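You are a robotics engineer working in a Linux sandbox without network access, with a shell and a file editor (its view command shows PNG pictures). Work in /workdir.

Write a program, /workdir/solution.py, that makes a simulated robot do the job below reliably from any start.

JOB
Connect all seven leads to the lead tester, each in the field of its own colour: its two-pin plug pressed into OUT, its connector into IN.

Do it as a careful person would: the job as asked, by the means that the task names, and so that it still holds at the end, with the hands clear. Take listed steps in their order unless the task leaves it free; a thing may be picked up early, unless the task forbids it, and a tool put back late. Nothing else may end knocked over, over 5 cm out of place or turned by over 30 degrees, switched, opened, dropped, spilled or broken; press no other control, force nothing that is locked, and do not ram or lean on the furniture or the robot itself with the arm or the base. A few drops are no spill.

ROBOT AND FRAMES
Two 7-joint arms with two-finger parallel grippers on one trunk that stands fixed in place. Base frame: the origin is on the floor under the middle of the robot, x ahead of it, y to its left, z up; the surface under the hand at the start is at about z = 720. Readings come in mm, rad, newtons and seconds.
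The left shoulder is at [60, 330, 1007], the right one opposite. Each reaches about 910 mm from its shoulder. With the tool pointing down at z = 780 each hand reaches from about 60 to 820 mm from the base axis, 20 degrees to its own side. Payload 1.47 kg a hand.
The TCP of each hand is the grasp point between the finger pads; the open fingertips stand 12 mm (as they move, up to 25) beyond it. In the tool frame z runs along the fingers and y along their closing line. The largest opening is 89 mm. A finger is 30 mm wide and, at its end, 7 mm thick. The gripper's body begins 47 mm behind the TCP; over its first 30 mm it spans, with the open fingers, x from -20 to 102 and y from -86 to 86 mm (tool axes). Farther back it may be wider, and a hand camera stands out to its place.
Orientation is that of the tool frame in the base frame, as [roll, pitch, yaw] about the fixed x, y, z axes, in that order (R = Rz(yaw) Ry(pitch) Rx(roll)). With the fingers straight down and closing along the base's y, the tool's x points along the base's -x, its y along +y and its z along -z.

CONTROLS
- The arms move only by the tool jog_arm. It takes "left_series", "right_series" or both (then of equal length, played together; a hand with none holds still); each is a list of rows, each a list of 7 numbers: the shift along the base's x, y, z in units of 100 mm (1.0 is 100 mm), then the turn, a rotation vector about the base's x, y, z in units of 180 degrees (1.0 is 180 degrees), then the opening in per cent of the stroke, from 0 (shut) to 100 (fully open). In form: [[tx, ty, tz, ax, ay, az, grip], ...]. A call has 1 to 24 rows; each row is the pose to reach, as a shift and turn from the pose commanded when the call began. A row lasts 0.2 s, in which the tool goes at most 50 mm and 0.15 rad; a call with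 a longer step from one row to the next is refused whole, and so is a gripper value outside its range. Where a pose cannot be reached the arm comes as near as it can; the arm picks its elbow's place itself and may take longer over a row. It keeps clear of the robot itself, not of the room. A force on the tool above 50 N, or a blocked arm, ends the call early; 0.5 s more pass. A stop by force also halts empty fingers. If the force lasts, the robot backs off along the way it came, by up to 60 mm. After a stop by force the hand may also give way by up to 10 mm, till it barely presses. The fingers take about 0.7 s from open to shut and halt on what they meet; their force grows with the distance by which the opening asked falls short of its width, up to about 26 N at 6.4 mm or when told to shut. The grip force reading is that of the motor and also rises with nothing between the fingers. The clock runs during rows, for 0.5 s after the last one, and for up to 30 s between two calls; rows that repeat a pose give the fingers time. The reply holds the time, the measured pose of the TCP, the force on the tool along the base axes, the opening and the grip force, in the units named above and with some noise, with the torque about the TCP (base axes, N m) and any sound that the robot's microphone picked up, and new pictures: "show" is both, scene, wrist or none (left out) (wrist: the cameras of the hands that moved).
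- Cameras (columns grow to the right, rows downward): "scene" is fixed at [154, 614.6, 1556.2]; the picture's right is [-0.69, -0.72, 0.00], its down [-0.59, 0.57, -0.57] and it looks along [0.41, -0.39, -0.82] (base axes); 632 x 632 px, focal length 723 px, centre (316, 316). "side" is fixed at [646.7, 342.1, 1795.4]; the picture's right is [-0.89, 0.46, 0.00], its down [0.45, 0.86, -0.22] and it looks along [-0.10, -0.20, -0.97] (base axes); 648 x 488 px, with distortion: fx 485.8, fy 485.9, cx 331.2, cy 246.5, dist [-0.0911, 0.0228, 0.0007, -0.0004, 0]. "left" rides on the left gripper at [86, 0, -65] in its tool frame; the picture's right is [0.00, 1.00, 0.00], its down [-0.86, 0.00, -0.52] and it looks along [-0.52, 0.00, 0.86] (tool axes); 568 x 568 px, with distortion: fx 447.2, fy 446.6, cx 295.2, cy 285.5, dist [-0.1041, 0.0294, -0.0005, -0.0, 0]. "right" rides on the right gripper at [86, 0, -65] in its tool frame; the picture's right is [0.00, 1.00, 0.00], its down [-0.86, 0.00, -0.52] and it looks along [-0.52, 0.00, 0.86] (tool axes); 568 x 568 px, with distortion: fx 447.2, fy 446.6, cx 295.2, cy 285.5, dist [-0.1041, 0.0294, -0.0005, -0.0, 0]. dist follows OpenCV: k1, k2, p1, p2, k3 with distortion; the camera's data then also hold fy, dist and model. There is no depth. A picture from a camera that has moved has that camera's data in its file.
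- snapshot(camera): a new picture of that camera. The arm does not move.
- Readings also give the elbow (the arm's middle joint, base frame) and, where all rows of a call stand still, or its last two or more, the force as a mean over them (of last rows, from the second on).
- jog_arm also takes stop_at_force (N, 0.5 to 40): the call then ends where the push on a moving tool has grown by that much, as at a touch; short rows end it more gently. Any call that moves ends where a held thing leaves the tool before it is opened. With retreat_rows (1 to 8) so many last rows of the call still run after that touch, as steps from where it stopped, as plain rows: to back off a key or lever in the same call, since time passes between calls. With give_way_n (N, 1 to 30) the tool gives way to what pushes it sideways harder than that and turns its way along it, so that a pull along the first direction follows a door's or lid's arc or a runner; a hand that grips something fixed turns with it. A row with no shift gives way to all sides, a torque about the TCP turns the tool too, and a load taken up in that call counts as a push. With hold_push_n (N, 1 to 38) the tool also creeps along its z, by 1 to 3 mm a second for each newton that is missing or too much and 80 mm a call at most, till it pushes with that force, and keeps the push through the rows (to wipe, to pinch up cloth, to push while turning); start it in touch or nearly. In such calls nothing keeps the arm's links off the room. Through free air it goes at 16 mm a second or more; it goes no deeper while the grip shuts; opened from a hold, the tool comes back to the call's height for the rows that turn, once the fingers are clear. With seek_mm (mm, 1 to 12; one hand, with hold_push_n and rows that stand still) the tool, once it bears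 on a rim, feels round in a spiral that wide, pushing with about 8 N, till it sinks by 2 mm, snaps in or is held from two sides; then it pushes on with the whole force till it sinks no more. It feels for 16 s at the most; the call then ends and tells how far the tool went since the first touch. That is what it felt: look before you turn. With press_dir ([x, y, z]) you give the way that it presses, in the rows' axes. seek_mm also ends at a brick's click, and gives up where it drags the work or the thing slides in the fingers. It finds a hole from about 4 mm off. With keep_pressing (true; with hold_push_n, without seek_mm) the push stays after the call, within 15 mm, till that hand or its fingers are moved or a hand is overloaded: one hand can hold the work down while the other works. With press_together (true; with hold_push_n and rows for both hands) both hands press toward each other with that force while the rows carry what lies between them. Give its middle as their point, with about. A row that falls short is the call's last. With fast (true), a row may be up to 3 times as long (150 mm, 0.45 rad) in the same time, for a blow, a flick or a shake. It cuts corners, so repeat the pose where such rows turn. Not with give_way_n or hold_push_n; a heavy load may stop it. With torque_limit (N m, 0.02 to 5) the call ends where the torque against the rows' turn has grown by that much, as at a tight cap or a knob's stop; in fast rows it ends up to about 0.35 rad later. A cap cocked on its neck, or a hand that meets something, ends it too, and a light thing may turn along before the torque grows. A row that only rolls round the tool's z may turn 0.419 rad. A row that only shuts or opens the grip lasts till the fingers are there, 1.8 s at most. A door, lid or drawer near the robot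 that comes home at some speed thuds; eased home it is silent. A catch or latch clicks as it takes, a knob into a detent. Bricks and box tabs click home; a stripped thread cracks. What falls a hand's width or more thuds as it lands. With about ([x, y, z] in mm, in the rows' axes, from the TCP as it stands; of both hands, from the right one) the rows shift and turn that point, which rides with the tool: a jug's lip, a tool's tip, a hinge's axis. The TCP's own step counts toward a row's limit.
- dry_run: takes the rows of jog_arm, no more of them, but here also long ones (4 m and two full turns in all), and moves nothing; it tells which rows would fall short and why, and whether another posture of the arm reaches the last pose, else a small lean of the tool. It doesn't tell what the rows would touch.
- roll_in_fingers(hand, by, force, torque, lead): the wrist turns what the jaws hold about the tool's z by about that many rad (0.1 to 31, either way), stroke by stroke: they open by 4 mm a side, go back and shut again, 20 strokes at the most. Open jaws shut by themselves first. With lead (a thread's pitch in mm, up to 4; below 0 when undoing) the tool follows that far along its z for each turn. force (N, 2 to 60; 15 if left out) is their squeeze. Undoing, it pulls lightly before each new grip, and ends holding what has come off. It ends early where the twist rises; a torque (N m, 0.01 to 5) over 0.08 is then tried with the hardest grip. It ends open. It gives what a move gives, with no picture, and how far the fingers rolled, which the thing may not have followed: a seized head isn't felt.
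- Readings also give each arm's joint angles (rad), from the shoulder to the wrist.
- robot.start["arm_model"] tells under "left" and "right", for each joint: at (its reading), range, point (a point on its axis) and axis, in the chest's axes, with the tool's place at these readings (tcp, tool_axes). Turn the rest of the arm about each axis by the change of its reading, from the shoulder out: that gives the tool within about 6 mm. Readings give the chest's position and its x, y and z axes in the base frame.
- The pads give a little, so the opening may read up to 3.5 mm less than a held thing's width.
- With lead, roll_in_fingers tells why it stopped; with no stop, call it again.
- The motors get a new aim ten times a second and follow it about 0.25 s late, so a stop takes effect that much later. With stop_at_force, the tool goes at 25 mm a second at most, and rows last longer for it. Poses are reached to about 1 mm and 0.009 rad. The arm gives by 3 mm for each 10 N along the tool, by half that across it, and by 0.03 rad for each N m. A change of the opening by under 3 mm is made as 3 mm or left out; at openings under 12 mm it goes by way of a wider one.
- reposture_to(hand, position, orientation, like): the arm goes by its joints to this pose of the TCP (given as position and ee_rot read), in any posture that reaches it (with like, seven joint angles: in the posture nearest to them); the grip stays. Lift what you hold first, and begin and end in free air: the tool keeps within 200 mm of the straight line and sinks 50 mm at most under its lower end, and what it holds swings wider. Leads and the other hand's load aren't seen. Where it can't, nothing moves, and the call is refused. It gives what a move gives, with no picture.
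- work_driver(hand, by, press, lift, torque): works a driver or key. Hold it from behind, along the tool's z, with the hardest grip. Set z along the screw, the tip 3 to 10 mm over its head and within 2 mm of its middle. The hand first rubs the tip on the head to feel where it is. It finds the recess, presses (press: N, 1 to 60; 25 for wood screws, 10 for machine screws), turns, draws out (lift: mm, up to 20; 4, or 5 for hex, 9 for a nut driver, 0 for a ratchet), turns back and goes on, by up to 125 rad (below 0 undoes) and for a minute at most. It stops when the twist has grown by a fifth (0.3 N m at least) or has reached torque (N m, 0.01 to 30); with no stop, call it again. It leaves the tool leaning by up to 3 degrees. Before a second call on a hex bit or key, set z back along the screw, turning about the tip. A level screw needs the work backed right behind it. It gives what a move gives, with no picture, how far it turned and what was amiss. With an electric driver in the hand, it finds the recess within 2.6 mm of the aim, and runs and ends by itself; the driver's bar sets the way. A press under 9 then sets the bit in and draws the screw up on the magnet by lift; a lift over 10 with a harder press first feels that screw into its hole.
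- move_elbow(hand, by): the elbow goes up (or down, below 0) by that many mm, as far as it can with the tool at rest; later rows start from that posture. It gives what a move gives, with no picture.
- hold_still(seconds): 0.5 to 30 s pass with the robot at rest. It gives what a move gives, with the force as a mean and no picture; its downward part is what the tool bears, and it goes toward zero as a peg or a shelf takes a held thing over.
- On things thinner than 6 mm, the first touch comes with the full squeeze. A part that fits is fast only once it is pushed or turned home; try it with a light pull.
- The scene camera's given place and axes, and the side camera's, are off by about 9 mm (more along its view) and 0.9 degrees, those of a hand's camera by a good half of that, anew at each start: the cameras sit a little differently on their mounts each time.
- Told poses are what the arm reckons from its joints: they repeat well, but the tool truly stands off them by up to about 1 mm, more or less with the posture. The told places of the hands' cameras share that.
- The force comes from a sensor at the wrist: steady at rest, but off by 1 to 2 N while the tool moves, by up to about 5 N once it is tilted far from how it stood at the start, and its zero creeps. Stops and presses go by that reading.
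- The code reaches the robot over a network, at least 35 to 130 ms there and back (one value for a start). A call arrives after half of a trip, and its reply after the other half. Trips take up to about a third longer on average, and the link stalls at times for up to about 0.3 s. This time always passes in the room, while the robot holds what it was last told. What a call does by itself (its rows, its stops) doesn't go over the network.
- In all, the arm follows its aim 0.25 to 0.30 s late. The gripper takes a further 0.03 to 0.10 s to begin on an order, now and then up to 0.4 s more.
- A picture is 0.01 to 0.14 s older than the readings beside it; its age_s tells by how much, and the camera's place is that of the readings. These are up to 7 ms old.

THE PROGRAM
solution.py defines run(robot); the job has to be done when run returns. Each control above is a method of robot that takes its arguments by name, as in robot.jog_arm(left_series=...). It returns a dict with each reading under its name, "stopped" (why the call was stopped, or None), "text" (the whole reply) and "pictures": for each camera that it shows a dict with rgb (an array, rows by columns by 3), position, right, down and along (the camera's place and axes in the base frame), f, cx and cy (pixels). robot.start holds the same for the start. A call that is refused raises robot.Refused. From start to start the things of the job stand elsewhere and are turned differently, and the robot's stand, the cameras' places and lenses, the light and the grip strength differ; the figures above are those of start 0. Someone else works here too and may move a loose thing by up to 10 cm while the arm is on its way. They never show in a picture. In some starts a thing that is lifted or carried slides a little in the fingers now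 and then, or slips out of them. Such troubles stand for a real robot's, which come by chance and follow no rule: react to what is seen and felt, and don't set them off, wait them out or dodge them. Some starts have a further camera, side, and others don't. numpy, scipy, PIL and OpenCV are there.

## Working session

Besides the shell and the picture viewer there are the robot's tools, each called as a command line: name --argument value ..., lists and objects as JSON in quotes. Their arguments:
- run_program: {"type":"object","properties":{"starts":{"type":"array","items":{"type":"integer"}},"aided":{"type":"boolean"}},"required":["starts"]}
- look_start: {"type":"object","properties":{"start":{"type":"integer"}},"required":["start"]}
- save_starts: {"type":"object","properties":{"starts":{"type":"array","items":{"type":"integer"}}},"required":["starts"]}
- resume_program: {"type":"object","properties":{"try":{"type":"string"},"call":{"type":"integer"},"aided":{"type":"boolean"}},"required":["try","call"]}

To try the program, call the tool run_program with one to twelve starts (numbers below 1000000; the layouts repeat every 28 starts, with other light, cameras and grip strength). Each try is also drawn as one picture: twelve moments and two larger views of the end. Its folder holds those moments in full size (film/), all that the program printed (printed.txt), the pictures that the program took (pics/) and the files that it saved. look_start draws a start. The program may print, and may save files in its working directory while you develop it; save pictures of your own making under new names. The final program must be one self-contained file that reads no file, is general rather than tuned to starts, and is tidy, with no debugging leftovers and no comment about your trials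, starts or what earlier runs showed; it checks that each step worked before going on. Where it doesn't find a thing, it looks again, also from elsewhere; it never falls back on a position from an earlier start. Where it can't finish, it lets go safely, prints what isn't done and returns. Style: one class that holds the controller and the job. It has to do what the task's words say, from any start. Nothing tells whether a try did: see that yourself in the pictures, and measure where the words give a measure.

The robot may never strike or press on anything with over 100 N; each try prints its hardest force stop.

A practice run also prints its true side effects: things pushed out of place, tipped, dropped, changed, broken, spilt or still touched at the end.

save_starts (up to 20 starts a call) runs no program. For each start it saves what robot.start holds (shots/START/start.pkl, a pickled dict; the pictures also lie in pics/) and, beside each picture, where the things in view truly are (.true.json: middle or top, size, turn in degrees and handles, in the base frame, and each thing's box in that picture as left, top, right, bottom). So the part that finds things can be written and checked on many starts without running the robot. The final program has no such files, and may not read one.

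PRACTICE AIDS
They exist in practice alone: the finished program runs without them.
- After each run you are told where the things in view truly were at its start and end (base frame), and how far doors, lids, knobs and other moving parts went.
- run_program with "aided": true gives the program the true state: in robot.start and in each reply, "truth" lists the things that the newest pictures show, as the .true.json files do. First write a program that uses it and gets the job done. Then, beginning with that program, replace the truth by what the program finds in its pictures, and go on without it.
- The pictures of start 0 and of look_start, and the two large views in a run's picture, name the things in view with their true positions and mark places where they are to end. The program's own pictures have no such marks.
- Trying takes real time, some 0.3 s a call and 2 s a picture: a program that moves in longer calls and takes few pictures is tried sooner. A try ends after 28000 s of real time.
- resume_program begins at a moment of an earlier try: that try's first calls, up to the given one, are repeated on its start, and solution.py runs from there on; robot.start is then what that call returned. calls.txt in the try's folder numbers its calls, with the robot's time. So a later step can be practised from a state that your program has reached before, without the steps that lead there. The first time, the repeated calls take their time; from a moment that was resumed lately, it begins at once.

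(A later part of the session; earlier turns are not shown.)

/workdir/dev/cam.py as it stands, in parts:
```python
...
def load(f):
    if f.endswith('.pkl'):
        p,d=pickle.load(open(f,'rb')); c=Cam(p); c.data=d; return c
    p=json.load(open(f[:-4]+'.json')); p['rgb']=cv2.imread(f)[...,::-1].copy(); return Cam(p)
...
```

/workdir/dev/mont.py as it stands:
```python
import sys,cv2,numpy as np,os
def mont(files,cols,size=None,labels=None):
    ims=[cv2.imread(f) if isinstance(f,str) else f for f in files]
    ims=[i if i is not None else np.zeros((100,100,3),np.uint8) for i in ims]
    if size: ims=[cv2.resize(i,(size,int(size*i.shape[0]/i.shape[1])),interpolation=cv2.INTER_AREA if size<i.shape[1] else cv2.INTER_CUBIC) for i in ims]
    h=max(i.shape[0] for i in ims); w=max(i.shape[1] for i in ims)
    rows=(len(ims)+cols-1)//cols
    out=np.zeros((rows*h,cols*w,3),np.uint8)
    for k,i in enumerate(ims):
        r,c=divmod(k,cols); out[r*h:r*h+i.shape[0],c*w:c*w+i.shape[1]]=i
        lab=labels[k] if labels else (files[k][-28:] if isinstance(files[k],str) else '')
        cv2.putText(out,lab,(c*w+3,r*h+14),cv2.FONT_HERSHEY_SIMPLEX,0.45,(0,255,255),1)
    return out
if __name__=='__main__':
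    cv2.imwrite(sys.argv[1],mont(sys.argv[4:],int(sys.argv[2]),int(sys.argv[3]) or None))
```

run_program --starts '[0,1,2,3,4,5,6,7]' --aided true

```text
start 0: the program ran to its end; ended at 1512 s after 804 calls; force stops 0; side effects: black lead connector is still touched; picture: runs/028_start0/film.png
truly, at the start (base frame, mm): black lead middle [629.0, -224.0, 723.0]; black lead plug middle [604.0, -115.0, 727.0], turned 0.0 degrees; black lead connector middle [656.0, -117.0, 727.0], turned 0.0 degrees; red lead middle [720.0, 462.0, 723.0]; red lead plug middle [767.0, 360.0, 727.0], turned -142.0 degrees; red lead connector middle [806.0, 393.0, 727.0], turned -142.0 degrees; white lead middle [477.0, -208.0, 723.0]; white lead plug middle [449.0, -100.0, 727.0], turned 1.0 degrees; white lead connector middle [501.0, -101.0, 727.0], turned 1.0 degrees; blue lead middle [368.0, 503.0, 723.0]; blue lead plug middle [403.0, 397.0, 727.0], turned -148.0 degrees; blue lead connector middle [447.0, 426.0, 727.0], turned -148.0 degrees; brown lead middle [802.0, 78.0, 723.0]; brown lead plug middle [758.0, 181.0, 727.0], turned 10.0 degrees; brown lead connector middle [809.0, 188.0, 727.0], turned 10.0 degrees; green lead middle [695.0, 386.0, 723.0]
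truly, at the end (base frame, mm): black lead middle [423.0, -75.0, 1023.0]; black lead plug middle [436.0, -71.0, 835.0], turned 73.0 degrees; black lead connector middle [481.0, -60.0, 1128.0], turned -90.0 degrees; red lead middle [511.0, 228.0, 810.0]; red lead plug middle [565.0, 240.0, 785.0], turned 100.0 degrees; red lead connector middle [509.0, 230.0, 787.0], turned 100.0 degrees; white lead middle [579.0, 163.0, 867.0]; white lead plug middle [573.0, 193.0, 785.0], turned 100.0 degrees; white lead connector middle [518.0, 183.0, 787.0], turned 99.0 degrees; blue lead middle [540.0, 113.0, 813.0]; blue lead plug middle [581.0, 145.0, 785.0], turned 100.0 degrees; blue lead connector middle [526.0, 135.0, 788.0], turned 100.0 degrees; brown lead middle [585.0, 132.0, 812.0]; brown lead plug middle [589.0, 97.0, 788.0], turned -80.0 degrees; brown lead connector middle [534.0, 88.0, 787.0], turned 100.0 degrees; green lead middle [563.0, 43.0, 816.0]

start 1: the program ran to its end; ended at 1239 s after 639 calls; force stops 1, the hardest at 50 N; side effects: none; picture: runs/028_start1/film.png
truly, at the start (base frame, mm): black lead middle [721.0, -104.0, 723.0]; black lead plug middle [715.0, -4.0, 727.0], turned 5.0 degrees; black lead connector middle [767.0, -1.0, 727.0], turned 5.0 degrees; red lead middle [796.0, 397.0, 723.0]; red lead plug middle [804.0, 285.0, 727.0], turned -163.0 degrees; red lead connector middle [853.0, 302.0, 727.0], turned -163.0 degrees; white lead middle [460.0, -197.0, 723.0]; white lead plug middle [388.0, -112.0, 727.0], turned 27.0 degrees; white lead connector middle [436.0, -90.0, 727.0], turned 27.0 degrees; blue lead middle [562.0, 534.0, 723.0]; blue lead plug middle [496.0, 444.0, 727.0], turned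 157.0 degrees; blue lead connector middle [545.0, 425.0, 727.0], turned 157.0 degrees; brown lead middle [715.0, 179.0, 723.0]; brown lead plug middle [676.0, 284.0, 727.0], turned 7.0 degrees; brown lead connector middle [728.0, 288.0, 727.0], turned 7.0 degrees; green lead middle [670.0, 510.0, 723.0]
truly, at the end (base frame, mm): black lead middle [459.0, 282.0, 814.0]; black lead plug middle [520.0, 305.0, 785.0], turned 102.0 degrees; black lead connector middle [465.0, 295.0, 788.0], turned 102.0 degrees; red lead middle [477.0, 240.0, 810.0]; red lead plug middle [530.0, 258.0, 785.0], turned 102.0 degrees; red lead connector middle [475.0, 245.0, 788.0], turned 102.0 degrees; white lead middle [547.0, 187.0, 869.0]; white lead plug middle [540.0, 211.0, 785.0], turned 102.0 degrees; white lead connector middle [485.0, 200.0, 787.0], turned 101.0 degrees; blue lead middle [560.0, 535.0, 723.0]; blue lead plug middle [496.0, 444.0, 727.0], turned 157.0 degrees; blue lead connector middle [526.0, 433.0, 727.0], turned 149.0 degrees; brown lead middle [559.0, 83.0, 813.0]; brown lead plug middle [559.0, 118.0, 786.0], turned 102.0 degrees; brown lead connector middle [504.0, 106.0, 787.0], turned 100.0 degrees; green lead middle [539.0, 37.0, 800.0]

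start 2: the program ran to its end; ended at 1160 s after 642 calls; force stops 0; side effects: none; picture: runs/028_start2/film.png
truly, at the start (base frame, mm): black lead middle [632.0, -274.0, 724.0]; black lead plug middle [604.0, -165.0, 727.0], turned 0.0 degrees; black lead connector middle [659.0, -168.0, 728.0], turned 2.0 degrees; red lead middle [808.0, 397.0, 723.0]; red lead plug middle [766.0, 292.0, 727.0], turned 172.0 degrees; red lead connector middle [818.0, 287.0, 727.0], turned 172.0 degrees; white lead middle [551.0, -256.0, 723.0]; white lead plug middle [498.0, -158.0, 727.0], turned 15.0 degrees; white lead connector middle [549.0, -146.0, 727.0], turned 15.0 degrees; blue lead middle [557.0, 473.0, 723.0]; blue lead plug middle [496.0, 379.0, 727.0], turned 161.0 degrees; blue lead connector middle [546.0, 363.0, 727.0], turned 161.0 degrees; brown lead middle [789.0, 23.0, 723.0]; brown lead plug middle [745.0, 126.0, 727.0], turned 10.0 degrees; brown lead connector middle [797.0, 133.0, 727.0], turned 10.0 degrees; green lead middle [676.0, 407.0, 723.0]
truly, at the end (base frame, mm): black lead middle [559.0, 198.0, 865.0]; black lead plug middle [560.0, 231.0, 785.0], turned 89.0 degrees; black lead connector middle [504.0, 232.0, 787.0], turned 88.0 degrees; red lead middle [565.0, 145.0, 818.0]; red lead plug middle [559.0, 183.0, 785.0], turned 89.0 degrees; red lead connector middle [503.0, 184.0, 787.0], turned 88.0 degrees; white lead middle [563.0, 109.0, 867.0]; white lead plug middle [558.0, 135.0, 785.0], turned 89.0 degrees; white lead connector middle [502.0, 136.0, 787.0], turned 88.0 degrees; blue lead middle [526.0, 66.0, 822.0]; blue lead plug middle [557.0, 87.0, 785.0], turned 89.0 degrees; blue lead connector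 middle [501.0, 88.0, 787.0], turned 87.0 degrees; brown lead middle [541.0, -4.0, 831.0]; brown lead plug middle [556.0, 39.0, 785.0], turned 89.0 degrees; brown lead connector middle [500.0, 40.0, 787.0], turned 88.0 degrees; green lead middle [507.0, -28.0, 806.0]

start 3: the program ran to its end; ended at 1560 s after 816 calls; force stops 2, the hardest at 50 N; side effects: none; picture: runs/028_start3/film.png
truly, at the start (base frame, mm): black lead middle [680.0, -324.0, 723.0]; black lead plug middle [654.0, -215.0, 727.0], turned 0.0 degrees; black lead connector middle [706.0, -217.0, 727.0], turned 0.0 degrees; red lead middle [878.0, 385.0, 723.0]; red lead plug middle [830.0, 283.0, 727.0], turned 168.0 degrees; red lead connector middle [881.0, 274.0, 727.0], turned 168.0 degrees; white lead middle [488.0, -241.0, 723.0]; white lead plug middle [493.0, -129.0, 727.0], turned -16.0 degrees; white lead connector middle [543.0, -146.0, 727.0], turned -16.0 degrees; blue lead middle [530.0, 419.0, 723.0]; blue lead plug middle [502.0, 311.0, 727.0], turned 178.0 degrees; blue lead connector middle [554.0, 312.0, 727.0], turned 178.0 degrees; brown lead middle [750.0, 73.0, 723.0]; brown lead plug middle [753.0, 185.0, 727.0], turned -15.0 degrees; brown lead connector middle [803.0, 170.0, 727.0], turned -15.0 degrees; green lead middle [736.0, 374.0, 723.0]
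truly, at the end (base frame, mm): black lead middle [620.0, 201.0, 790.0]; black lead plug middle [672.0, 180.0, 785.0], turned 89.0 degrees; black lead connector middle [615.0, 181.0, 787.0], turned 89.0 degrees; red lead middle [683.0, 114.0, 859.0]; red lead plug middle [671.0, 132.0, 785.0], turned 89.0 degrees; red lead connector middle [615.0, 132.0, 787.0], turned 89.0 degrees; white lead middle [669.0, 47.0, 864.0]; white lead plug middle [670.0, 84.0, 785.0], turned 89.0 degrees; white lead connector middle [614.0, 85.0, 787.0], turned 88.0 degrees; blue lead middle [638.0, 15.0, 816.0]; blue lead plug middle [669.0, 35.0, 785.0], turned 89.0 degrees; blue lead connector middle [613.0, 37.0, 788.0], turned 89.0 degrees; brown lead middle [674.0, 26.0, 812.0]; brown lead plug middle [668.0, -13.0, 785.0], turned 89.0 degrees; brown lead connector middle [612.0, -12.0, 787.0], turned 90.0 degrees; green lead middle [626.0, -63.0, 810.0]

start 4: the program ran to its end; ended at 1112 s after 606 calls; force stops 0; side effects: none; picture: runs/028_start4/film.png
truly, at the start (base frame, mm): black lead middle [630.0, -374.0, 723.0]; black lead plug middle [604.0, -265.0, 727.0], turned 0.0 degrees; black lead connector middle [656.0, -267.0, 727.0], turned 0.0 degrees; red lead middle [767.0, 304.0, 723.0]; red lead plug middle [789.0, 194.0, 727.0], turned -155.0 degrees; red lead connector middle [835.0, 217.0, 727.0], turned -155.0 degrees; white lead middle [432.0, -352.0, 723.0]; white lead plug middle [393.0, -248.0, 727.0], turned 7.0 degrees; white lead connector middle [445.0, -243.0, 727.0], turned 7.0 degrees; blue lead middle [424.0, 304.0, 723.0]; blue lead plug middle [430.0, 192.0, 727.0], turned -164.0 degrees; blue lead connector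 middle [479.0, 209.0, 727.0], turned -164.0 degrees; brown lead middle [829.0, -133.0, 723.0]; brown lead plug middle [784.0, -30.0, 727.0], turned 10.0 degrees; brown lead connector middle [836.0, -23.0, 727.0], turned 10.0 degrees; green lead middle [550.0, 344.0, 723.0]
truly, at the end (base frame, mm): black lead middle [614.0, 110.0, 868.0]; black lead plug middle [612.0, 138.0, 785.0], turned 94.0 degrees; black lead connector middle [555.0, 135.0, 787.0], turned 93.0 degrees; red lead middle [559.0, 77.0, 808.0]; red lead plug middle [615.0, 91.0, 785.0], turned 94.0 degrees; red lead connector middle [559.0, 86.0, 788.0], turned 94.0 degrees; white lead middle [619.0, 7.0, 864.0]; white lead plug middle [618.0, 43.0, 785.0], turned 94.0 degrees; white lead connector middle [562.0, 39.0, 787.0], turned 93.0 degrees; blue lead middle [573.0, -34.0, 800.0]; blue lead plug middle [622.0, -5.0, 785.0], turned 94.0 degrees; blue lead connector middle [566.0, -10.0, 788.0], turned 94.0 degrees; brown lead middle [634.0, -16.0, 822.0]; brown lead plug middle [625.0, -52.0, 785.0], turned -86.0 degrees; brown lead connector middle [569.0, -57.0, 787.0], turned 93.0 degrees; green lead middle [581.0, -130.0, 805.0]

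start 5: the program ran to its end; ended at 1365 s after 815 calls; force stops 0; side effects: black lead plug is still touched; black lead connector is still touched; picture: runs/028_start5/film.png
truly, at the start (base frame, mm): black lead middle [782.0, -166.0, 723.0]; black lead plug middle [718.0, -74.0, 727.0], turned 22.0 degrees; black lead connector middle [767.0, -57.0, 727.0], turned 22.0 degrees; red lead middle [773.0, 397.0, 723.0]; red lead plug middle [724.0, 295.0, 727.0], turned 168.0 degrees; red lead connector middle [776.0, 286.0, 727.0], turned 168.0 degrees; white lead middle [375.0, -267.0, 723.0]; white lead plug middle [389.0, -156.0, 727.0], turned -20.0 degrees; white lead connector middle [437.0, -175.0, 727.0], turned -20.0 degrees; blue lead middle [519.0, 461.0, 723.0]; blue lead plug middle [499.0, 351.0, 727.0], turned -177.0 degrees; blue lead connector middle [551.0, 356.0, 727.0], turned -177.0 degrees; brown lead middle [817.0, 18.0, 723.0]; brown lead plug middle [740.0, 100.0, 727.0], turned 30.0 degrees; brown lead connector middle [786.0, 124.0, 727.0], turned 30.0 degrees; green lead middle [612.0, 488.0, 723.0]
truly, at the end (base frame, mm): black lead middle [386.0, 49.0, 984.0]; black lead plug middle [458.0, 61.0, 1138.0], turned -73.0 degrees; black lead connector middle [391.0, 22.0, 801.0], turned 123.0 degrees; red lead middle [597.0, 195.0, 807.0]; red lead plug middle [616.0, 169.0, 785.0], turned 75.0 degrees; red lead connector middle [562.0, 184.0, 787.0], turned 74.0 degrees; white lead middle [588.0, 83.0, 859.0]; white lead plug middle [603.0, 123.0, 786.0], turned 75.0 degrees; white lead connector middle [549.0, 138.0, 787.0], turned 74.0 degrees; blue lead middle [532.0, 79.0, 809.0]; blue lead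 plug middle [591.0, 77.0, 785.0], turned 75.0 degrees; blue lead connector middle [537.0, 91.0, 788.0], turned 75.0 degrees; brown lead middle [593.0, 68.0, 821.0]; brown lead plug middle [578.0, 31.0, 785.0], turned -105.0 degrees; brown lead connector middle [524.0, 46.0, 787.0], turned 74.0 degrees; green lead middle [512.0, -5.0, 803.0]

start 6: the program ran to its end; ended at 1092 s after 607 calls; force stops 0; side effects: none; picture: runs/028_start6/film.png
truly, at the start (base frame, mm): black lead middle [725.0, -159.0, 723.0]; black lead plug middle [701.0, -50.0, 727.0], turned -1.0 degrees; black lead connector middle [755.0, -54.0, 728.0], turned -1.0 degrees; red lead middle [796.0, 343.0, 723.0]; red lead plug middle [807.0, 231.0, 727.0], turned -161.0 degrees; red lead connector middle [855.0, 250.0, 727.0], turned -161.0 degrees; white lead middle [399.0, -165.0, 723.0]; white lead plug middle [401.0, -54.0, 727.0], turned -14.0 degrees; white lead connector middle [451.0, -68.0, 727.0], turned -14.0 degrees; blue lead middle [504.0, 373.0, 723.0]; blue lead plug middle [426.0, 293.0, 727.0], turned 149.0 degrees; blue lead connector middle [471.0, 268.0, 727.0], turned 149.0 degrees; brown lead middle [765.0, 43.0, 723.0]; brown lead plug middle [739.0, 152.0, 727.0], turned 0.0 degrees; brown lead connector middle [791.0, 149.0, 727.0], turned 0.0 degrees; green lead middle [712.0, 370.0, 723.0]
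truly, at the end (base frame, mm): black lead middle [605.0, 232.0, 867.0]; black lead plug middle [605.0, 262.0, 785.0], turned 88.0 degrees; black lead connector middle [549.0, 264.0, 787.0], turned 87.0 degrees; red lead middle [549.0, 213.0, 804.0]; red lead plug middle [603.0, 213.0, 785.0], turned 88.0 degrees; red lead connector middle [547.0, 215.0, 787.0], turned 87.0 degrees; white lead middle [596.0, 124.0, 858.0]; white lead plug middle [602.0, 166.0, 785.0], turned 88.0 degrees; white lead connector middle [546.0, 168.0, 787.0], turned 87.0 degrees; blue lead middle [570.0, 94.0, 823.0]; blue lead plug middle [600.0, 117.0, 785.0], turned 88.0 degrees; blue lead connector middle [544.0, 120.0, 787.0], turned 87.0 degrees; brown lead middle [582.0, 26.0, 829.0]; brown lead plug middle [598.0, 69.0, 785.0], turned 88.0 degrees; brown lead connector middle [542.0, 72.0, 787.0], turned 88.0 degrees; green lead middle [617.0, 11.0, 821.0]

start 7: the program ran to its end; ended at 999 s after 566 calls; force stops 0; side effects: none; picture: runs/028_start7/film.png
truly, at the start (base frame, mm): black lead middle [698.0, -157.0, 726.0]; black lead plug middle [727.0, -51.0, 727.0], turned -25.0 degrees; black lead connector middle [773.0, -75.0, 727.0], turned -25.0 degrees; red lead middle [698.0, 436.0, 723.0]; red lead plug middle [736.0, 330.0, 727.0], turned -147.0 degrees; red lead connector middle [778.0, 360.0, 727.0], turned -147.0 degrees; white lead middle [442.0, -250.0, 723.0]; white lead plug middle [413.0, -142.0, 727.0], turned 2.0 degrees; white lead connector middle [465.0, -142.0, 727.0], turned 2.0 degrees; blue lead middle [399.0, 446.0, 723.0]; blue lead plug middle [382.0, 336.0, 727.0], turned -175.0 degrees; blue lead connector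 middle [434.0, 342.0, 727.0], turned -175.0 degrees; brown lead middle [763.0, 109.0, 723.0]; brown lead plug middle [748.0, 220.0, 727.0], turned -5.0 degrees; brown lead connector middle [799.0, 213.0, 727.0], turned -5.0 degrees; green lead middle [507.0, 430.0, 723.0]
truly, at the end (base frame, mm): black lead middle [598.0, 168.0, 854.0]; black lead plug middle [600.0, 215.0, 785.0], turned 94.0 degrees; black lead connector middle [544.0, 212.0, 787.0], turned 93.0 degrees; red lead middle [550.0, 160.0, 807.0]; red lead plug middle [603.0, 167.0, 785.0], turned 94.0 degrees; red lead connector middle [548.0, 164.0, 787.0], turned 93.0 degrees; white lead middle [607.0, 82.0, 862.0]; white lead plug middle [606.0, 120.0, 785.0], turned 94.0 degrees; white lead connector middle [550.0, 116.0, 787.0], turned 92.0 degrees; blue lead middle [580.0, 48.0, 821.0]; blue lead plug middle [609.0, 71.0, 785.0], turned 94.0 degrees; blue lead connector middle [553.0, 68.0, 787.0], turned 93.0 degrees; brown lead middle [601.0, -20.0, 830.0]; brown lead plug middle [612.0, 23.0, 785.0], turned 94.0 degrees; brown lead connector middle [556.0, 20.0, 787.0], turned 92.0 degrees; green lead middle [569.0, -45.0, 806.0]
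```

```bash
cd /workdir && cp -r src src_v028 && W=2600 python dev/sum.py 028
```

```text
028_start0 sim 1512 real 1626 803 calls  | grey@39 Lp~ ^ downL ^p++ | green@142 Lp ^++ | brown@204 Lp~ ^ downL ^p <nosnap 288> shift plough <nosnap 303> plough <nosnap 315> plough <nosnap 326> [329:it does not go in] downL ^p <nosnap 388> shift plough <nosnap 403> plough <nosnap 415> plough <nosnap 426> [429:it does not go in] downL ^p <nosnap 492> shift plough <nosnap 507> plough <nosnap 519> plough <nosnap 530> [533:it does not go in] downL ^p <nosnap 590> shift++ | blue@608 Lp ^p++ | white@676 Rc ^++ | red@732 Lp ^p++ | black@795 Rc END [('black', 'plug'), ('black', 'connector')] 

028_start1 sim 1239 real 1161 639 calls  | grey@39 Rc~ ^ downR ^p [103:its hanging end cannot be got at] ^p [114:its hanging end cannot be got at] AFRESH downL Lp ^p [142:its hanging end cannot be got at] ^p [150:its hanging end cannot be got at] AFRESH downL Lp ^pp [238:row 19 (left hand): the force on the tool changed by as much] [240:row 19 (right hand): the force on the tool passed its limit ] AFRESH downR downL | green@260 Lp ^p++ | brown@328 Lp ^++ | blue@385 loc Lc~ [403:the fingers have not got it] loc [414:the hands cannot get at it] AFRESH [414:the hands cannot get at it] AFRESH [414:the hands cannot get at it] AFRESH [414:the hands cannot get at it] AFRESH [414:the hands cannot get at it] AFRESH | white@414 Rc ^++ | red@481 Lp ^p++ | black@545 Rp ^+ <nosnap 612> plough+ INSPECT END [('grey', 'plug'), ('grey', 'connector'), ('blue', 'plug'), ('blue', 'connector')] 

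028_start2 sim 1160 real 1112 642 calls  | grey@40 Rc <48 thud> ^++ | green@105 Lp ^p++ | brown@170 Lp~ ^ downL ^p++ | blue@267 Lp ^p++ | white@341 Rc <348 thud, thud> ^++ | red@408 Lp~ ^p downL ^pppp [507:its hanging end cannot be got at] ^p++ | black@564 Rc [567:it is not where it was] loc Rc ^++ INSPECT END [] 

028_start3 sim 1560 real 1431 816 calls  | grey@37 Rc~ ^ downR [76:row 13 (right hand): the force on the tool changed by as muc] downR [78:row 13 (right hand): the force on the tool changed by as muc] AFRESH downR [80:row 13 (right hand): the force on the tool changed by as muc] downL Lp ^p [116:row 3 (right hand): the force on the tool passed its limit a] ^p [136:row 3 (right hand): the force on the tool passed its limit a] AFRESH downL Lp ^p++ | green@218 Lp ^p+ TESTER@279+ | brown@285 Lc~ ^ TESTER@315 downL ^p++ | blue@395 Lp ^p+ TESTER@458+ | white@464 Rc ^ <nosnap 502> shift++ | red@526 Lp~ ^p downL ^ TESTER@594p+ <nosnap 637> plough+ | black@652 Lc [658:it is not where it was] loc Rp ^pppp [746:its hanging end cannot be got at] ^p++ INSPECT END [] 

028_start4 sim 1112 real 1078 606 calls  | grey@38 Rc~ ^ downR ^p++ | green@166 Lp ^p++ | brown@238 Lp~ ^ downL ^++ | blue@329 Lp ^p++ | white@393 Rc ^++ | red@453 Lp ^p++ | black@520 Rc ^ <nosnap 568> shift++ INSPECT END [] 

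028_start5 sim 1365 real 1312 814 calls  | grey@38 Rp~ ^p downR ^p++ | green@198 Lp ^p+ <nosnap 258> shift+ | brown@266 Lp~ ^ downL ^p++ | blue@372 Lp ^pp [428:the fingers have not got it] ^p++ | white@490 Rc ^++ | red@545 Lp~ ^p downL ^p [617:its hanging end cannot be got at] ^p [625:its hanging end cannot be got at] AFRESH downR Rc [647:it does not lie as it seemed to] AFRESH Rc ^p downR ^ <nosnap 750> plough <nosnap 761> shift++ | black@779 Lp~ ^ END [('black', 'plug'), ('black', 'connector')] 

028_start6 sim 1092 real 1039 607 calls  | grey@39 Rc ^++ | green@100 Lp~ ^ downL ^p++ | brown@208 Lp~ ^ downL ^pp++ | blue@329 Lp ^p++ | white@402 Rc ^++ | red@463 Lp ^p++ | black@530 Rc ^++ INSPECT END [] 

028_start7 sim 999 real 1000 566 calls  | grey@38 Rc ^ <nosnap 83> shift++ | green@107 Lp ^p++ | brown@172 Lp~ ^ downL ^p++ | blue@276 Lp ^p++ | white@340 Rc ^++ | red@404 Lp ^p++ | black@476 Rc ^++ INSPECT END [] 
```

View /workdir/runs/028_start7/film.png

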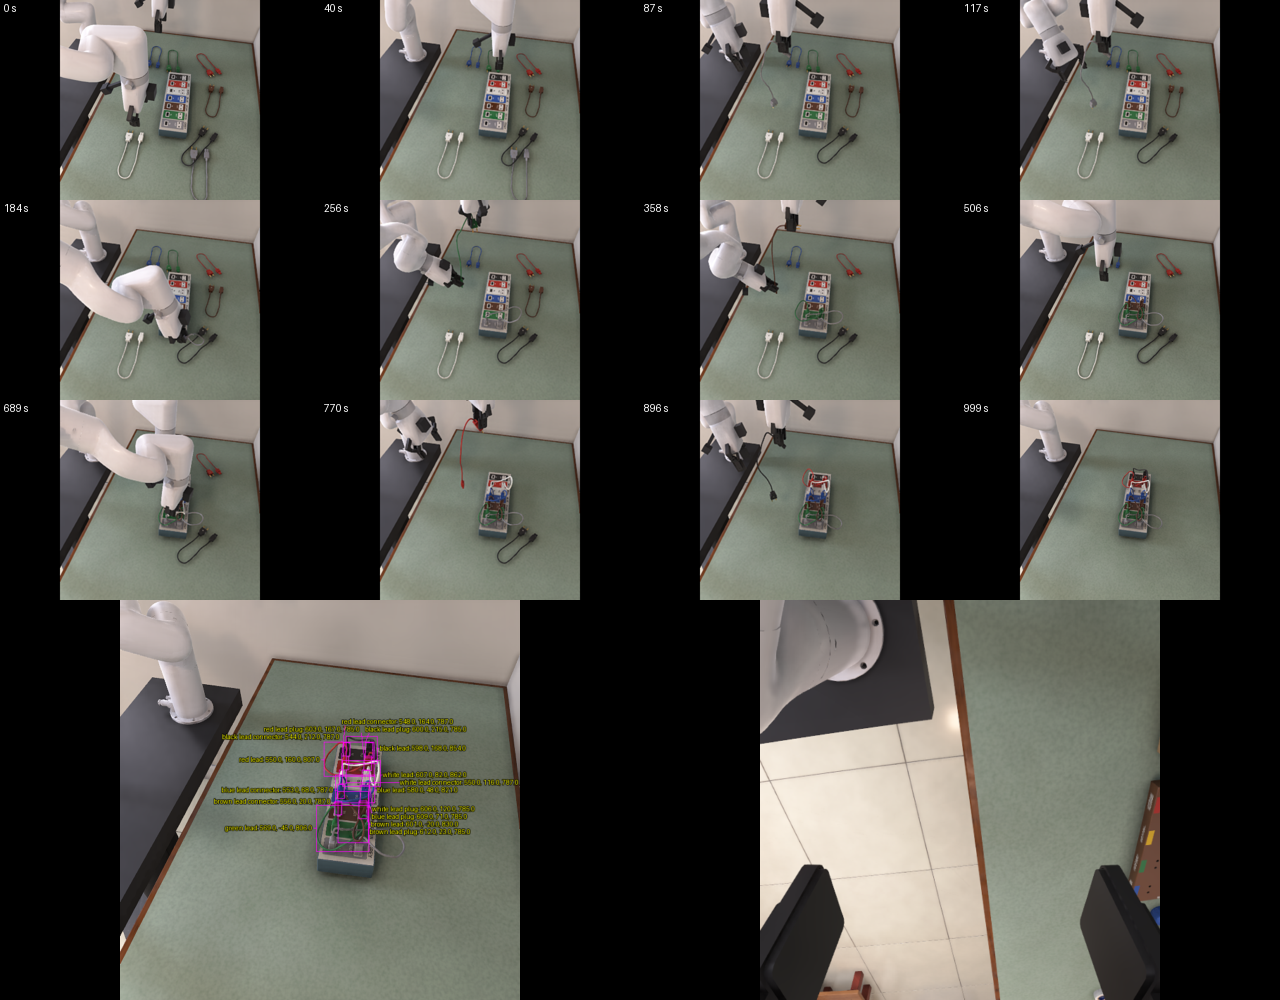

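```bash
cd /workdir && cat dev/sg.py dev/vm.py; W=260 python dev/sg.py 028 0 280 330 | head -70
```

```text
# sg.py TRY START from to  -- compact log segment
import sys,re,os
t,s,a,b=sys.argv[1],sys.argv[2],int(sys.argv[3]),int(sys.argv[4]); n=0; gap={}; out=[]; lastlook=''
def r0(txt): return re.sub(r'(-?\d+\.\d*)',lambda m:str(round(float(m[1]))),txt)
for l in open(f'/workdir/runs/{t}_start{s}/log.txt'):
    m=re.match(r'\s+#(\d+) ',l)
    if m: n=int(m[1])
    if not a<=n<=b: continue
    l=re.sub(r" hardest press of base, trunk or arm so far: \d+ N","",l.strip()); l=re.sub(r' stops so far: \d+, the hardest at \d+ N','',l)
    if re.match(r'STATE|<(aim|advance|grip|see_hanging <)|>(grip|advance|see_hanging)|PRINT',l) or ' hold t=' in l: continue
    m=re.match(r'#(\d+) (\w+) (\w) n=(\d+) t=\S+ real=\S+ p=\[(.*?)\] F=\[(.*?)\] gap=(\S+) q=\[(.*?)\](.*)',l)
    if m:
        F=[float(x) for x in m[6].split(',')]; g=float(m[7]); h=m[3]
        x=f"{m[1]}{'' if m[2]=='jog' else m[2]}{h}({(m[5] if os.environ.get('P') else r0(m[5])).replace(' ','')})"
        if max(map(abs,F))>2.5: x+=f"F{r0(m[6]).replace(' ','')}"
        if abs(g-gap.get(h,0))>0.45 and g<85: x+=f'g{g}'
        gap[h]=g
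        if os.environ.get('Q'): x+='q'+re.sub(r'(-?\d+\.\d*)',lambda m:'%.2f'%float(m[1]),m[8]).replace(' ','')
        e=m[9].strip(); e=re.sub(r'; the commanded pose.*','',e).replace('the force on the tool changed by as much as was asked','touch').replace('stopped in row','row')
        out.append(' '+x+(' «'+e[:int(os.environ.get('E',130))]+'»' if e else ''))
    elif ' look ' in l:
        w=l.split(); tr=r0(' '.join(w[3:])).replace(', ',',').replace(' yaw ',' y').replace(' tilt ',' t').replace('plug:','P').replace('connector:','C')
        out.append(f' {w[0][1:]}LOOK{w[2][0]}'+('' if tr==lastlook else ' '+tr+';')); lastlook=tr
    else:
        l=re.sub(r'\s+',' ',l).replace('[ ','[').replace(' ]',']')
        if l.startswith('fits'): l=re.sub(r',fit\(.*','',l); l=re.sub(r"fits \d \('\w+', '(\w)\w+'\)",r'fit\1',l).replace('(fit(','(')
        out.append('\n'+l[:int(os.environ.get('W',170))])
print(''.join(out))
import sys; sys.path.insert(0,'/workdir/dev')
import pickle,glob,os,cv2,numpy as np
from mont import mont
cols,size=int(sys.argv[1]),int(sys.argv[2]); fs=[];names=[]
for a in sys.argv[3:]:
    if ':' in a: t,s=a.split(':'); d=f'/workdir/runs/{t}_start{s}'; allf=sorted(glob.glob(d+'/v*.pkl'),key=lambda f:int(os.path.basename(f)[1:].split('_')[0])); num=[int(os.path.basename(f)[1:].split('_')[0]) for f in allf]; continue
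    if '-' in a: lo,hi=map(int,a.split('-')); sel=[f for f,n in zip(allf,num) if lo<=n<=hi]
    else: sel=[[f for f,n in zip(allf,num) if n<=int(a)][-1]]
    fs+=sel; names+=[s+':'+os.path.basename(f)[1:-4] for f in sel]
def im(f):
    a=pickle.load(open(f,'rb'))['rgb']; return (255*(a/255.)**0.8).astype(np.uint8)[...,::-1].copy()
cv2.imwrite('/workdir/view/a.png',mont([im(f) for f in fs],cols,size,names))
 280l(412,-58,862)g28.3
>gather
>come_abreast 281r(457,-208,1072)g21.3 282l(412,12,933) 283l(401,110,929) 284l(502,85,944) 285l(581,97,830)
>press_in left
>line_up left 286LOOKl P[588,99,809] y100 t1 C[596,-133,912] y73 t47 inhand r [-2 0 0] inhand l [-1 0 1]; 287l(580,97,829) 288l(581,96,809) «the left tool went since the first touch: [0.0, -0.6, -7.6] row 2 (left hand): it sank and bears again, or is held from two sides»
>shift_grip left 289l(581,96,809)g35.9 290l(584,97,813) 291l(584,96,813)g28.1 292l(587,97,805)F-13,6,36 293l(587,97,806)F7,-2,0
>line_up left 294LOOKl P[589,98,789] y100 t2 C[596,-133,912] y73 t47 inhand r [-2 1 0] inhand l [-9 0 3];
>plough left ((0,72),(0,-13),(0,0),(16,0),(-16,0)) 295l(569,168,836) 296l(573,168,824) 297l(573,168,826) 298l(586,86,827)F-1,3,0 299l(584,95,827) 300l(600,100,826) 301l(568,94,827) 302l(585,97,833) 303l(586,96,807) «the left tool went since the first touch: [0.1, -0.5, -7.0] row 2 (left hand): it sank and bears again, or is held from two sides» 304l(587,96,806)F-16,8,36 305l(587,96,807)
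>line_up left 306LOOKl P[589,98,790] y100 t2 C[578,-136,945] y73 t47 inhand r [-2 0 0] inhand l [-8 0 2];
>plough left ((-30,0),(36,0),(0,0),(0,20),(0,-13)) 307l(555,91,836) 308l(555,92,825) 309l(554,92,827) 310l(620,103,827) 311l(584,98,828) 312l(580,116,828) 313l(586,86,826)F-1,3,1 314l(585,96,836) 315l(587,96,807) «the left tool went since the first touch: [1.3, 0.1, -11.6] row 2 (left hand): it sank and bears again, or is held from two sides» 316l(587,96,806)F-16,8,36 317l(587,96,808)
>line_up left 318LOOKl P[589,97,791] y100 t2 C[577,-147,975] y73 t47 inhand r [-2 0 1] inhand l [-9 1 3];
>plough left ((16,72),(16,-13),(-16,-13),(-16,20)) 319l(587,170,837) 320l(588,170,824) 321l(588,171,827) 322l(603,87,826) 323l(600,88,828) «row 2 (left hand): touch» 324l(565,113,825) 325l(584,97,838) 326l(587,96,807)F0,0,3 «the left tool went since the first touch: [2.4, 0.0, -11.7] row 2 (left hand): it sank and bears again, or is held from two sides» 327l(587,96,806)F-16,9,36 328l(587,96,808) 329l(545,90,899)
<press_in SETBACK it does not go in
>put_down left
>come_abreast 330l(401,110,930)
```

```bash
cd /workdir && python dev/vm.py 3 520 028:0 286 294 306 318 590 608 && W=200 python dev/sg.py 028 0 584 608
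```

```text
 584repr(461,-213,1082)g21.3 585l(400,110,930)g28.3 586l(496,84,943) 587l(575,96,830)
>press_in left
>line_up left 588LOOKl P[589,99,810] y-80 t2 C[597,-133,912] y73 t48 inhand r [-2 0 0] inhand l [-2 -1 -1]; 589l(575,96,829) 590l(574,95,808) «the left tool went since the first touch: [-0.8, -0.2, -7.4] row 2 (left hand): it sank and bears again, or is held from two sides»
>shift_grip left 591l(574,95,808)g35.9 592l(578,95,812) 593l(578,96,812)g28.3 594l(579,94,806)F-14,6,36g28.9 «heard: snap» 595l(579,95,807)g37.7 596l(541,88,826) 597l(502,159,981) 598l(502,159,980) 599l(502,159,1012) 600repl(202,417,1121) 601r(518,87,828)F1,-1,-3
>press_in right
>line_up right 602LOOKr P[589,97,788] y-80 t4 C[534,89,810] y100 t3 inhand r [-2 0 0]; 603r(519,86,826)F1,-1,-3 604r(518,86,803)g20.8 «the right tool went since the first touch: [-1.5, 0.1, -11.7] heard: snap row 2 (right hand): it sank and bears again, or is held » 605r(518,86,803)F1,-1,-3g29.9 606r(477,79,839)F2,-1,-3 607r(438,79,979) 608r(437,80,980)
>let_go
>aim plan(left plug pick [392.4 416.8 746.4] x=[26 -42 87] z=[46 -74 -50] grip [-22. 0. 18.9] x=[50 0 87] z=[87 0 -50] w=28.0 cost=1.3)
```

View /workdir/view/a.png

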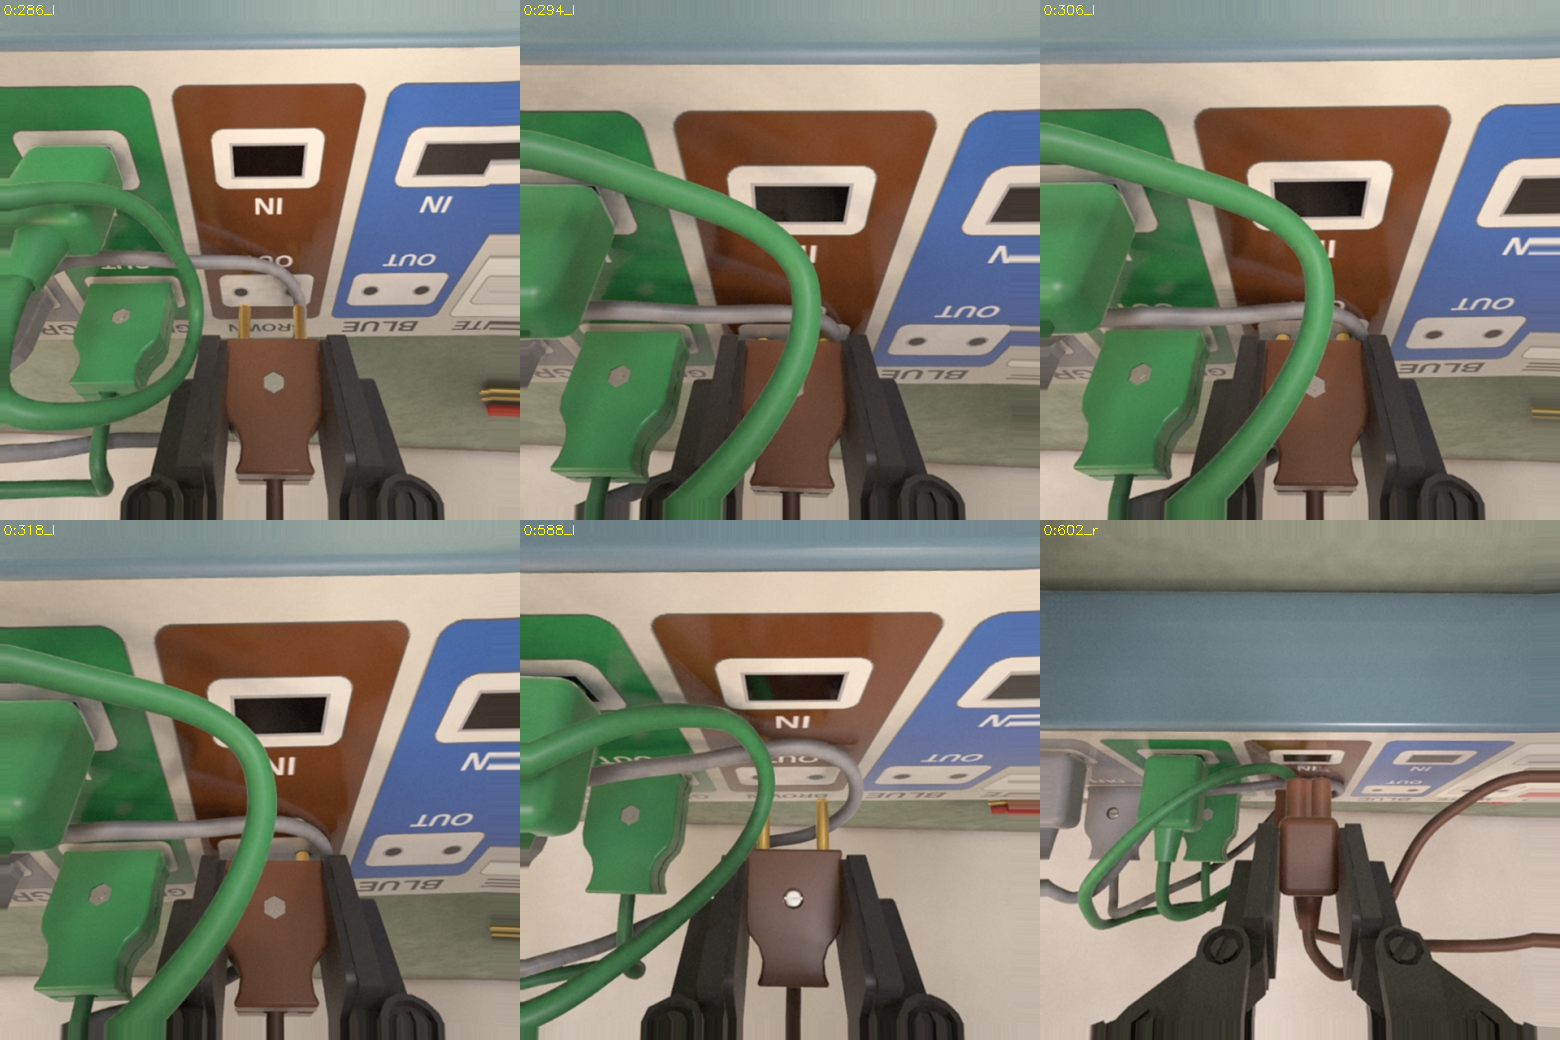

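```bash
cd /workdir && cat > dev/scn.py <<'EOF'
# scn.py TRY k size starts... -> k-th scene picture of each start, cropped round the tester
import sys; sys.path.insert(0,'/workdir/dev')
import pickle,glob,os,cv2,numpy as np
from mont import mont
t=sys.argv[1]; ks=[int(k) for k in sys.argv[2].split(',')]; size=int(sys.argv[3]); ims=[];names=[]
for k in ks:
  for s in sys.argv[4:]:
    fs=sorted(glob.glob(f'/workdir/runs/{t}_start{s}/v*_s.pkl'),key=lambda f:int(os.path.basename(f)[1:].split('_')[0]))
    if k>=len(fs): continue
    a=pickle.load(open(fs[k],'rb'))['rgb']; a=(255*(a/255.)**0.7).astype(np.uint8)[...,::-1]
    ims.append(a[150:530,150:530].copy()); names.append(f'{s}:{os.path.basename(fs[k])[1:-6]}')
cv2.imwrite('/workdir/view/a.png',mont(ims,4,size,names))
EOF
python dev/scn.py 028 0 400 0 1 2 3 4 5 6 7
```

```text
(no output)
```

View /workdir/view/a.png

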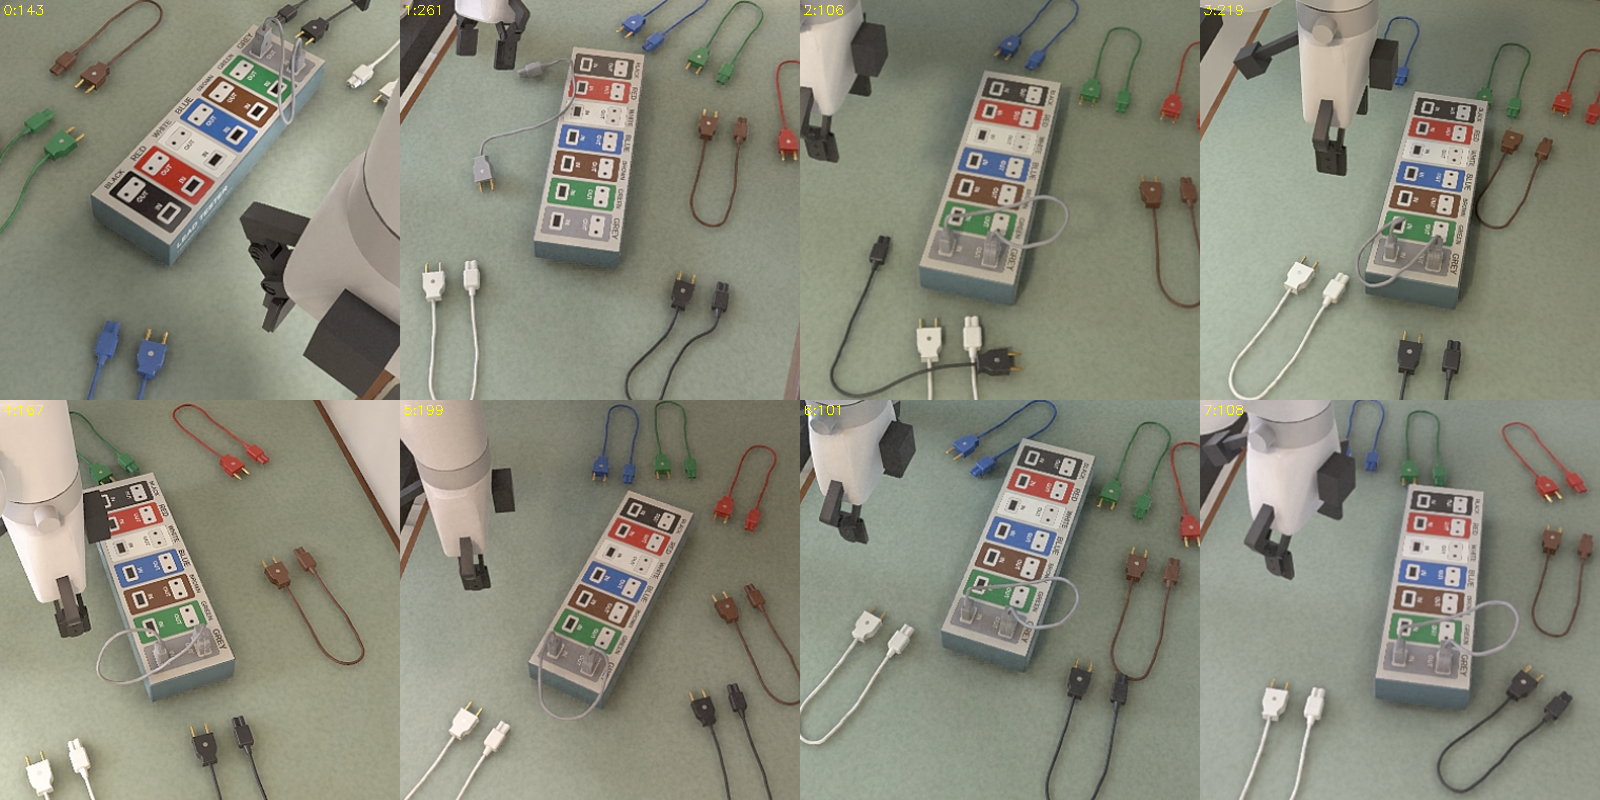

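```bash
cd /workdir && python dev/vm.py 4 400 028:0 120-143 178-206 && W=120 python dev/sg.py 028 0 116 143;  W=120 python dev/sg.py 028 0 180 204
```

```text
 116l(410,-50,914)g28.3 117l(410,-50,914)
>gather
>come_abreast 118r(455,-201,1124)g21.3 119r(454,-200,1125) 120l(409,20,985) 121repr(455,-200,1125) 122repr(455,-200,1125) 123l(400,110,930) 124l(513,-10,943) 125l(592,1,830)
>press_in left
>line_up left 126LOOKl 127l(591,2,828) 128l(590,0,804) «the left tool went since the first touch: [-1.4, -0.1, -12.6] heard: snap row 2 (left hand): it sank and bears again, or is held f» 129l(590,0,804)g37.2 130l(552,-5,843) 131l(512,64,980) 132l(512,64,980) 133l(512,64,1012) 134repl(202,418,1121) 135r(535,-8,827)g20.8
>press_in right
>line_up right 136LOOKr 137r(535,-9,827) 138r(535,-8,804) «the right tool went since the first touch: [0.0, -0.2, -15.1] heard: snap row 2 (right hand): it sank and bears again, or is held » 139r(535,-8,804)g29.9 140r(493,-16,839) 141r(453,-16,981) 142r(453,-16,980)
>let_go
>aim plan(left plug pick [696.3 303.4 746.4] x=[3 -50 87] z=[6 -86 -50] grip [-22. 0. 18.9] x=[50 0 87] z=[87 0 -50] w=2
 180l(408,202,1083)g28.1 181r(362,-17,943)g20.8 182repl(408,202,1083) 183repl(408,202,1083) 184repl(408,203,1083) 185l(401,110,930) 186l(500,36,943) 187l(578,48,831)
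>press_in left
>line_up left 188LOOKl 189l(578,47,828) 190l(578,47,806) «the left tool went since the first touch: [-1.3, -0.1, -11.8] heard: snap row 2 (left hand): it sank and bears again, or is held f» 191l(578,47,807)g36.9 192l(548,42,852) 193l(509,112,980) 194l(509,112,980) 195l(508,113,1012) 196repl(203,417,1121) 197r(526,40,826)F1,-1,-3
>press_in right
>line_up right 198LOOKr 199r(526,39,825)F1,-1,-3 200r(526,39,803)F3,-1,-2 «the right tool went since the first touch: [-0.6, 0.3, -10.5] heard: snap row 2 (right hand): it sank and bears again, or is held » 201r(526,39,803)g29.1 202r(482,30,833)F5,-2,-3 203r(441,30,979)g29.9 204r(441,31,979)
>let_go
>aim plan(left plug~ pick [758. 177.2 745.8] x=[-15 99 0] z=[0 0 -100] grip [-3. 0. 18.3] x=[100 0 0] z=[0 0 -100] w=28.
```

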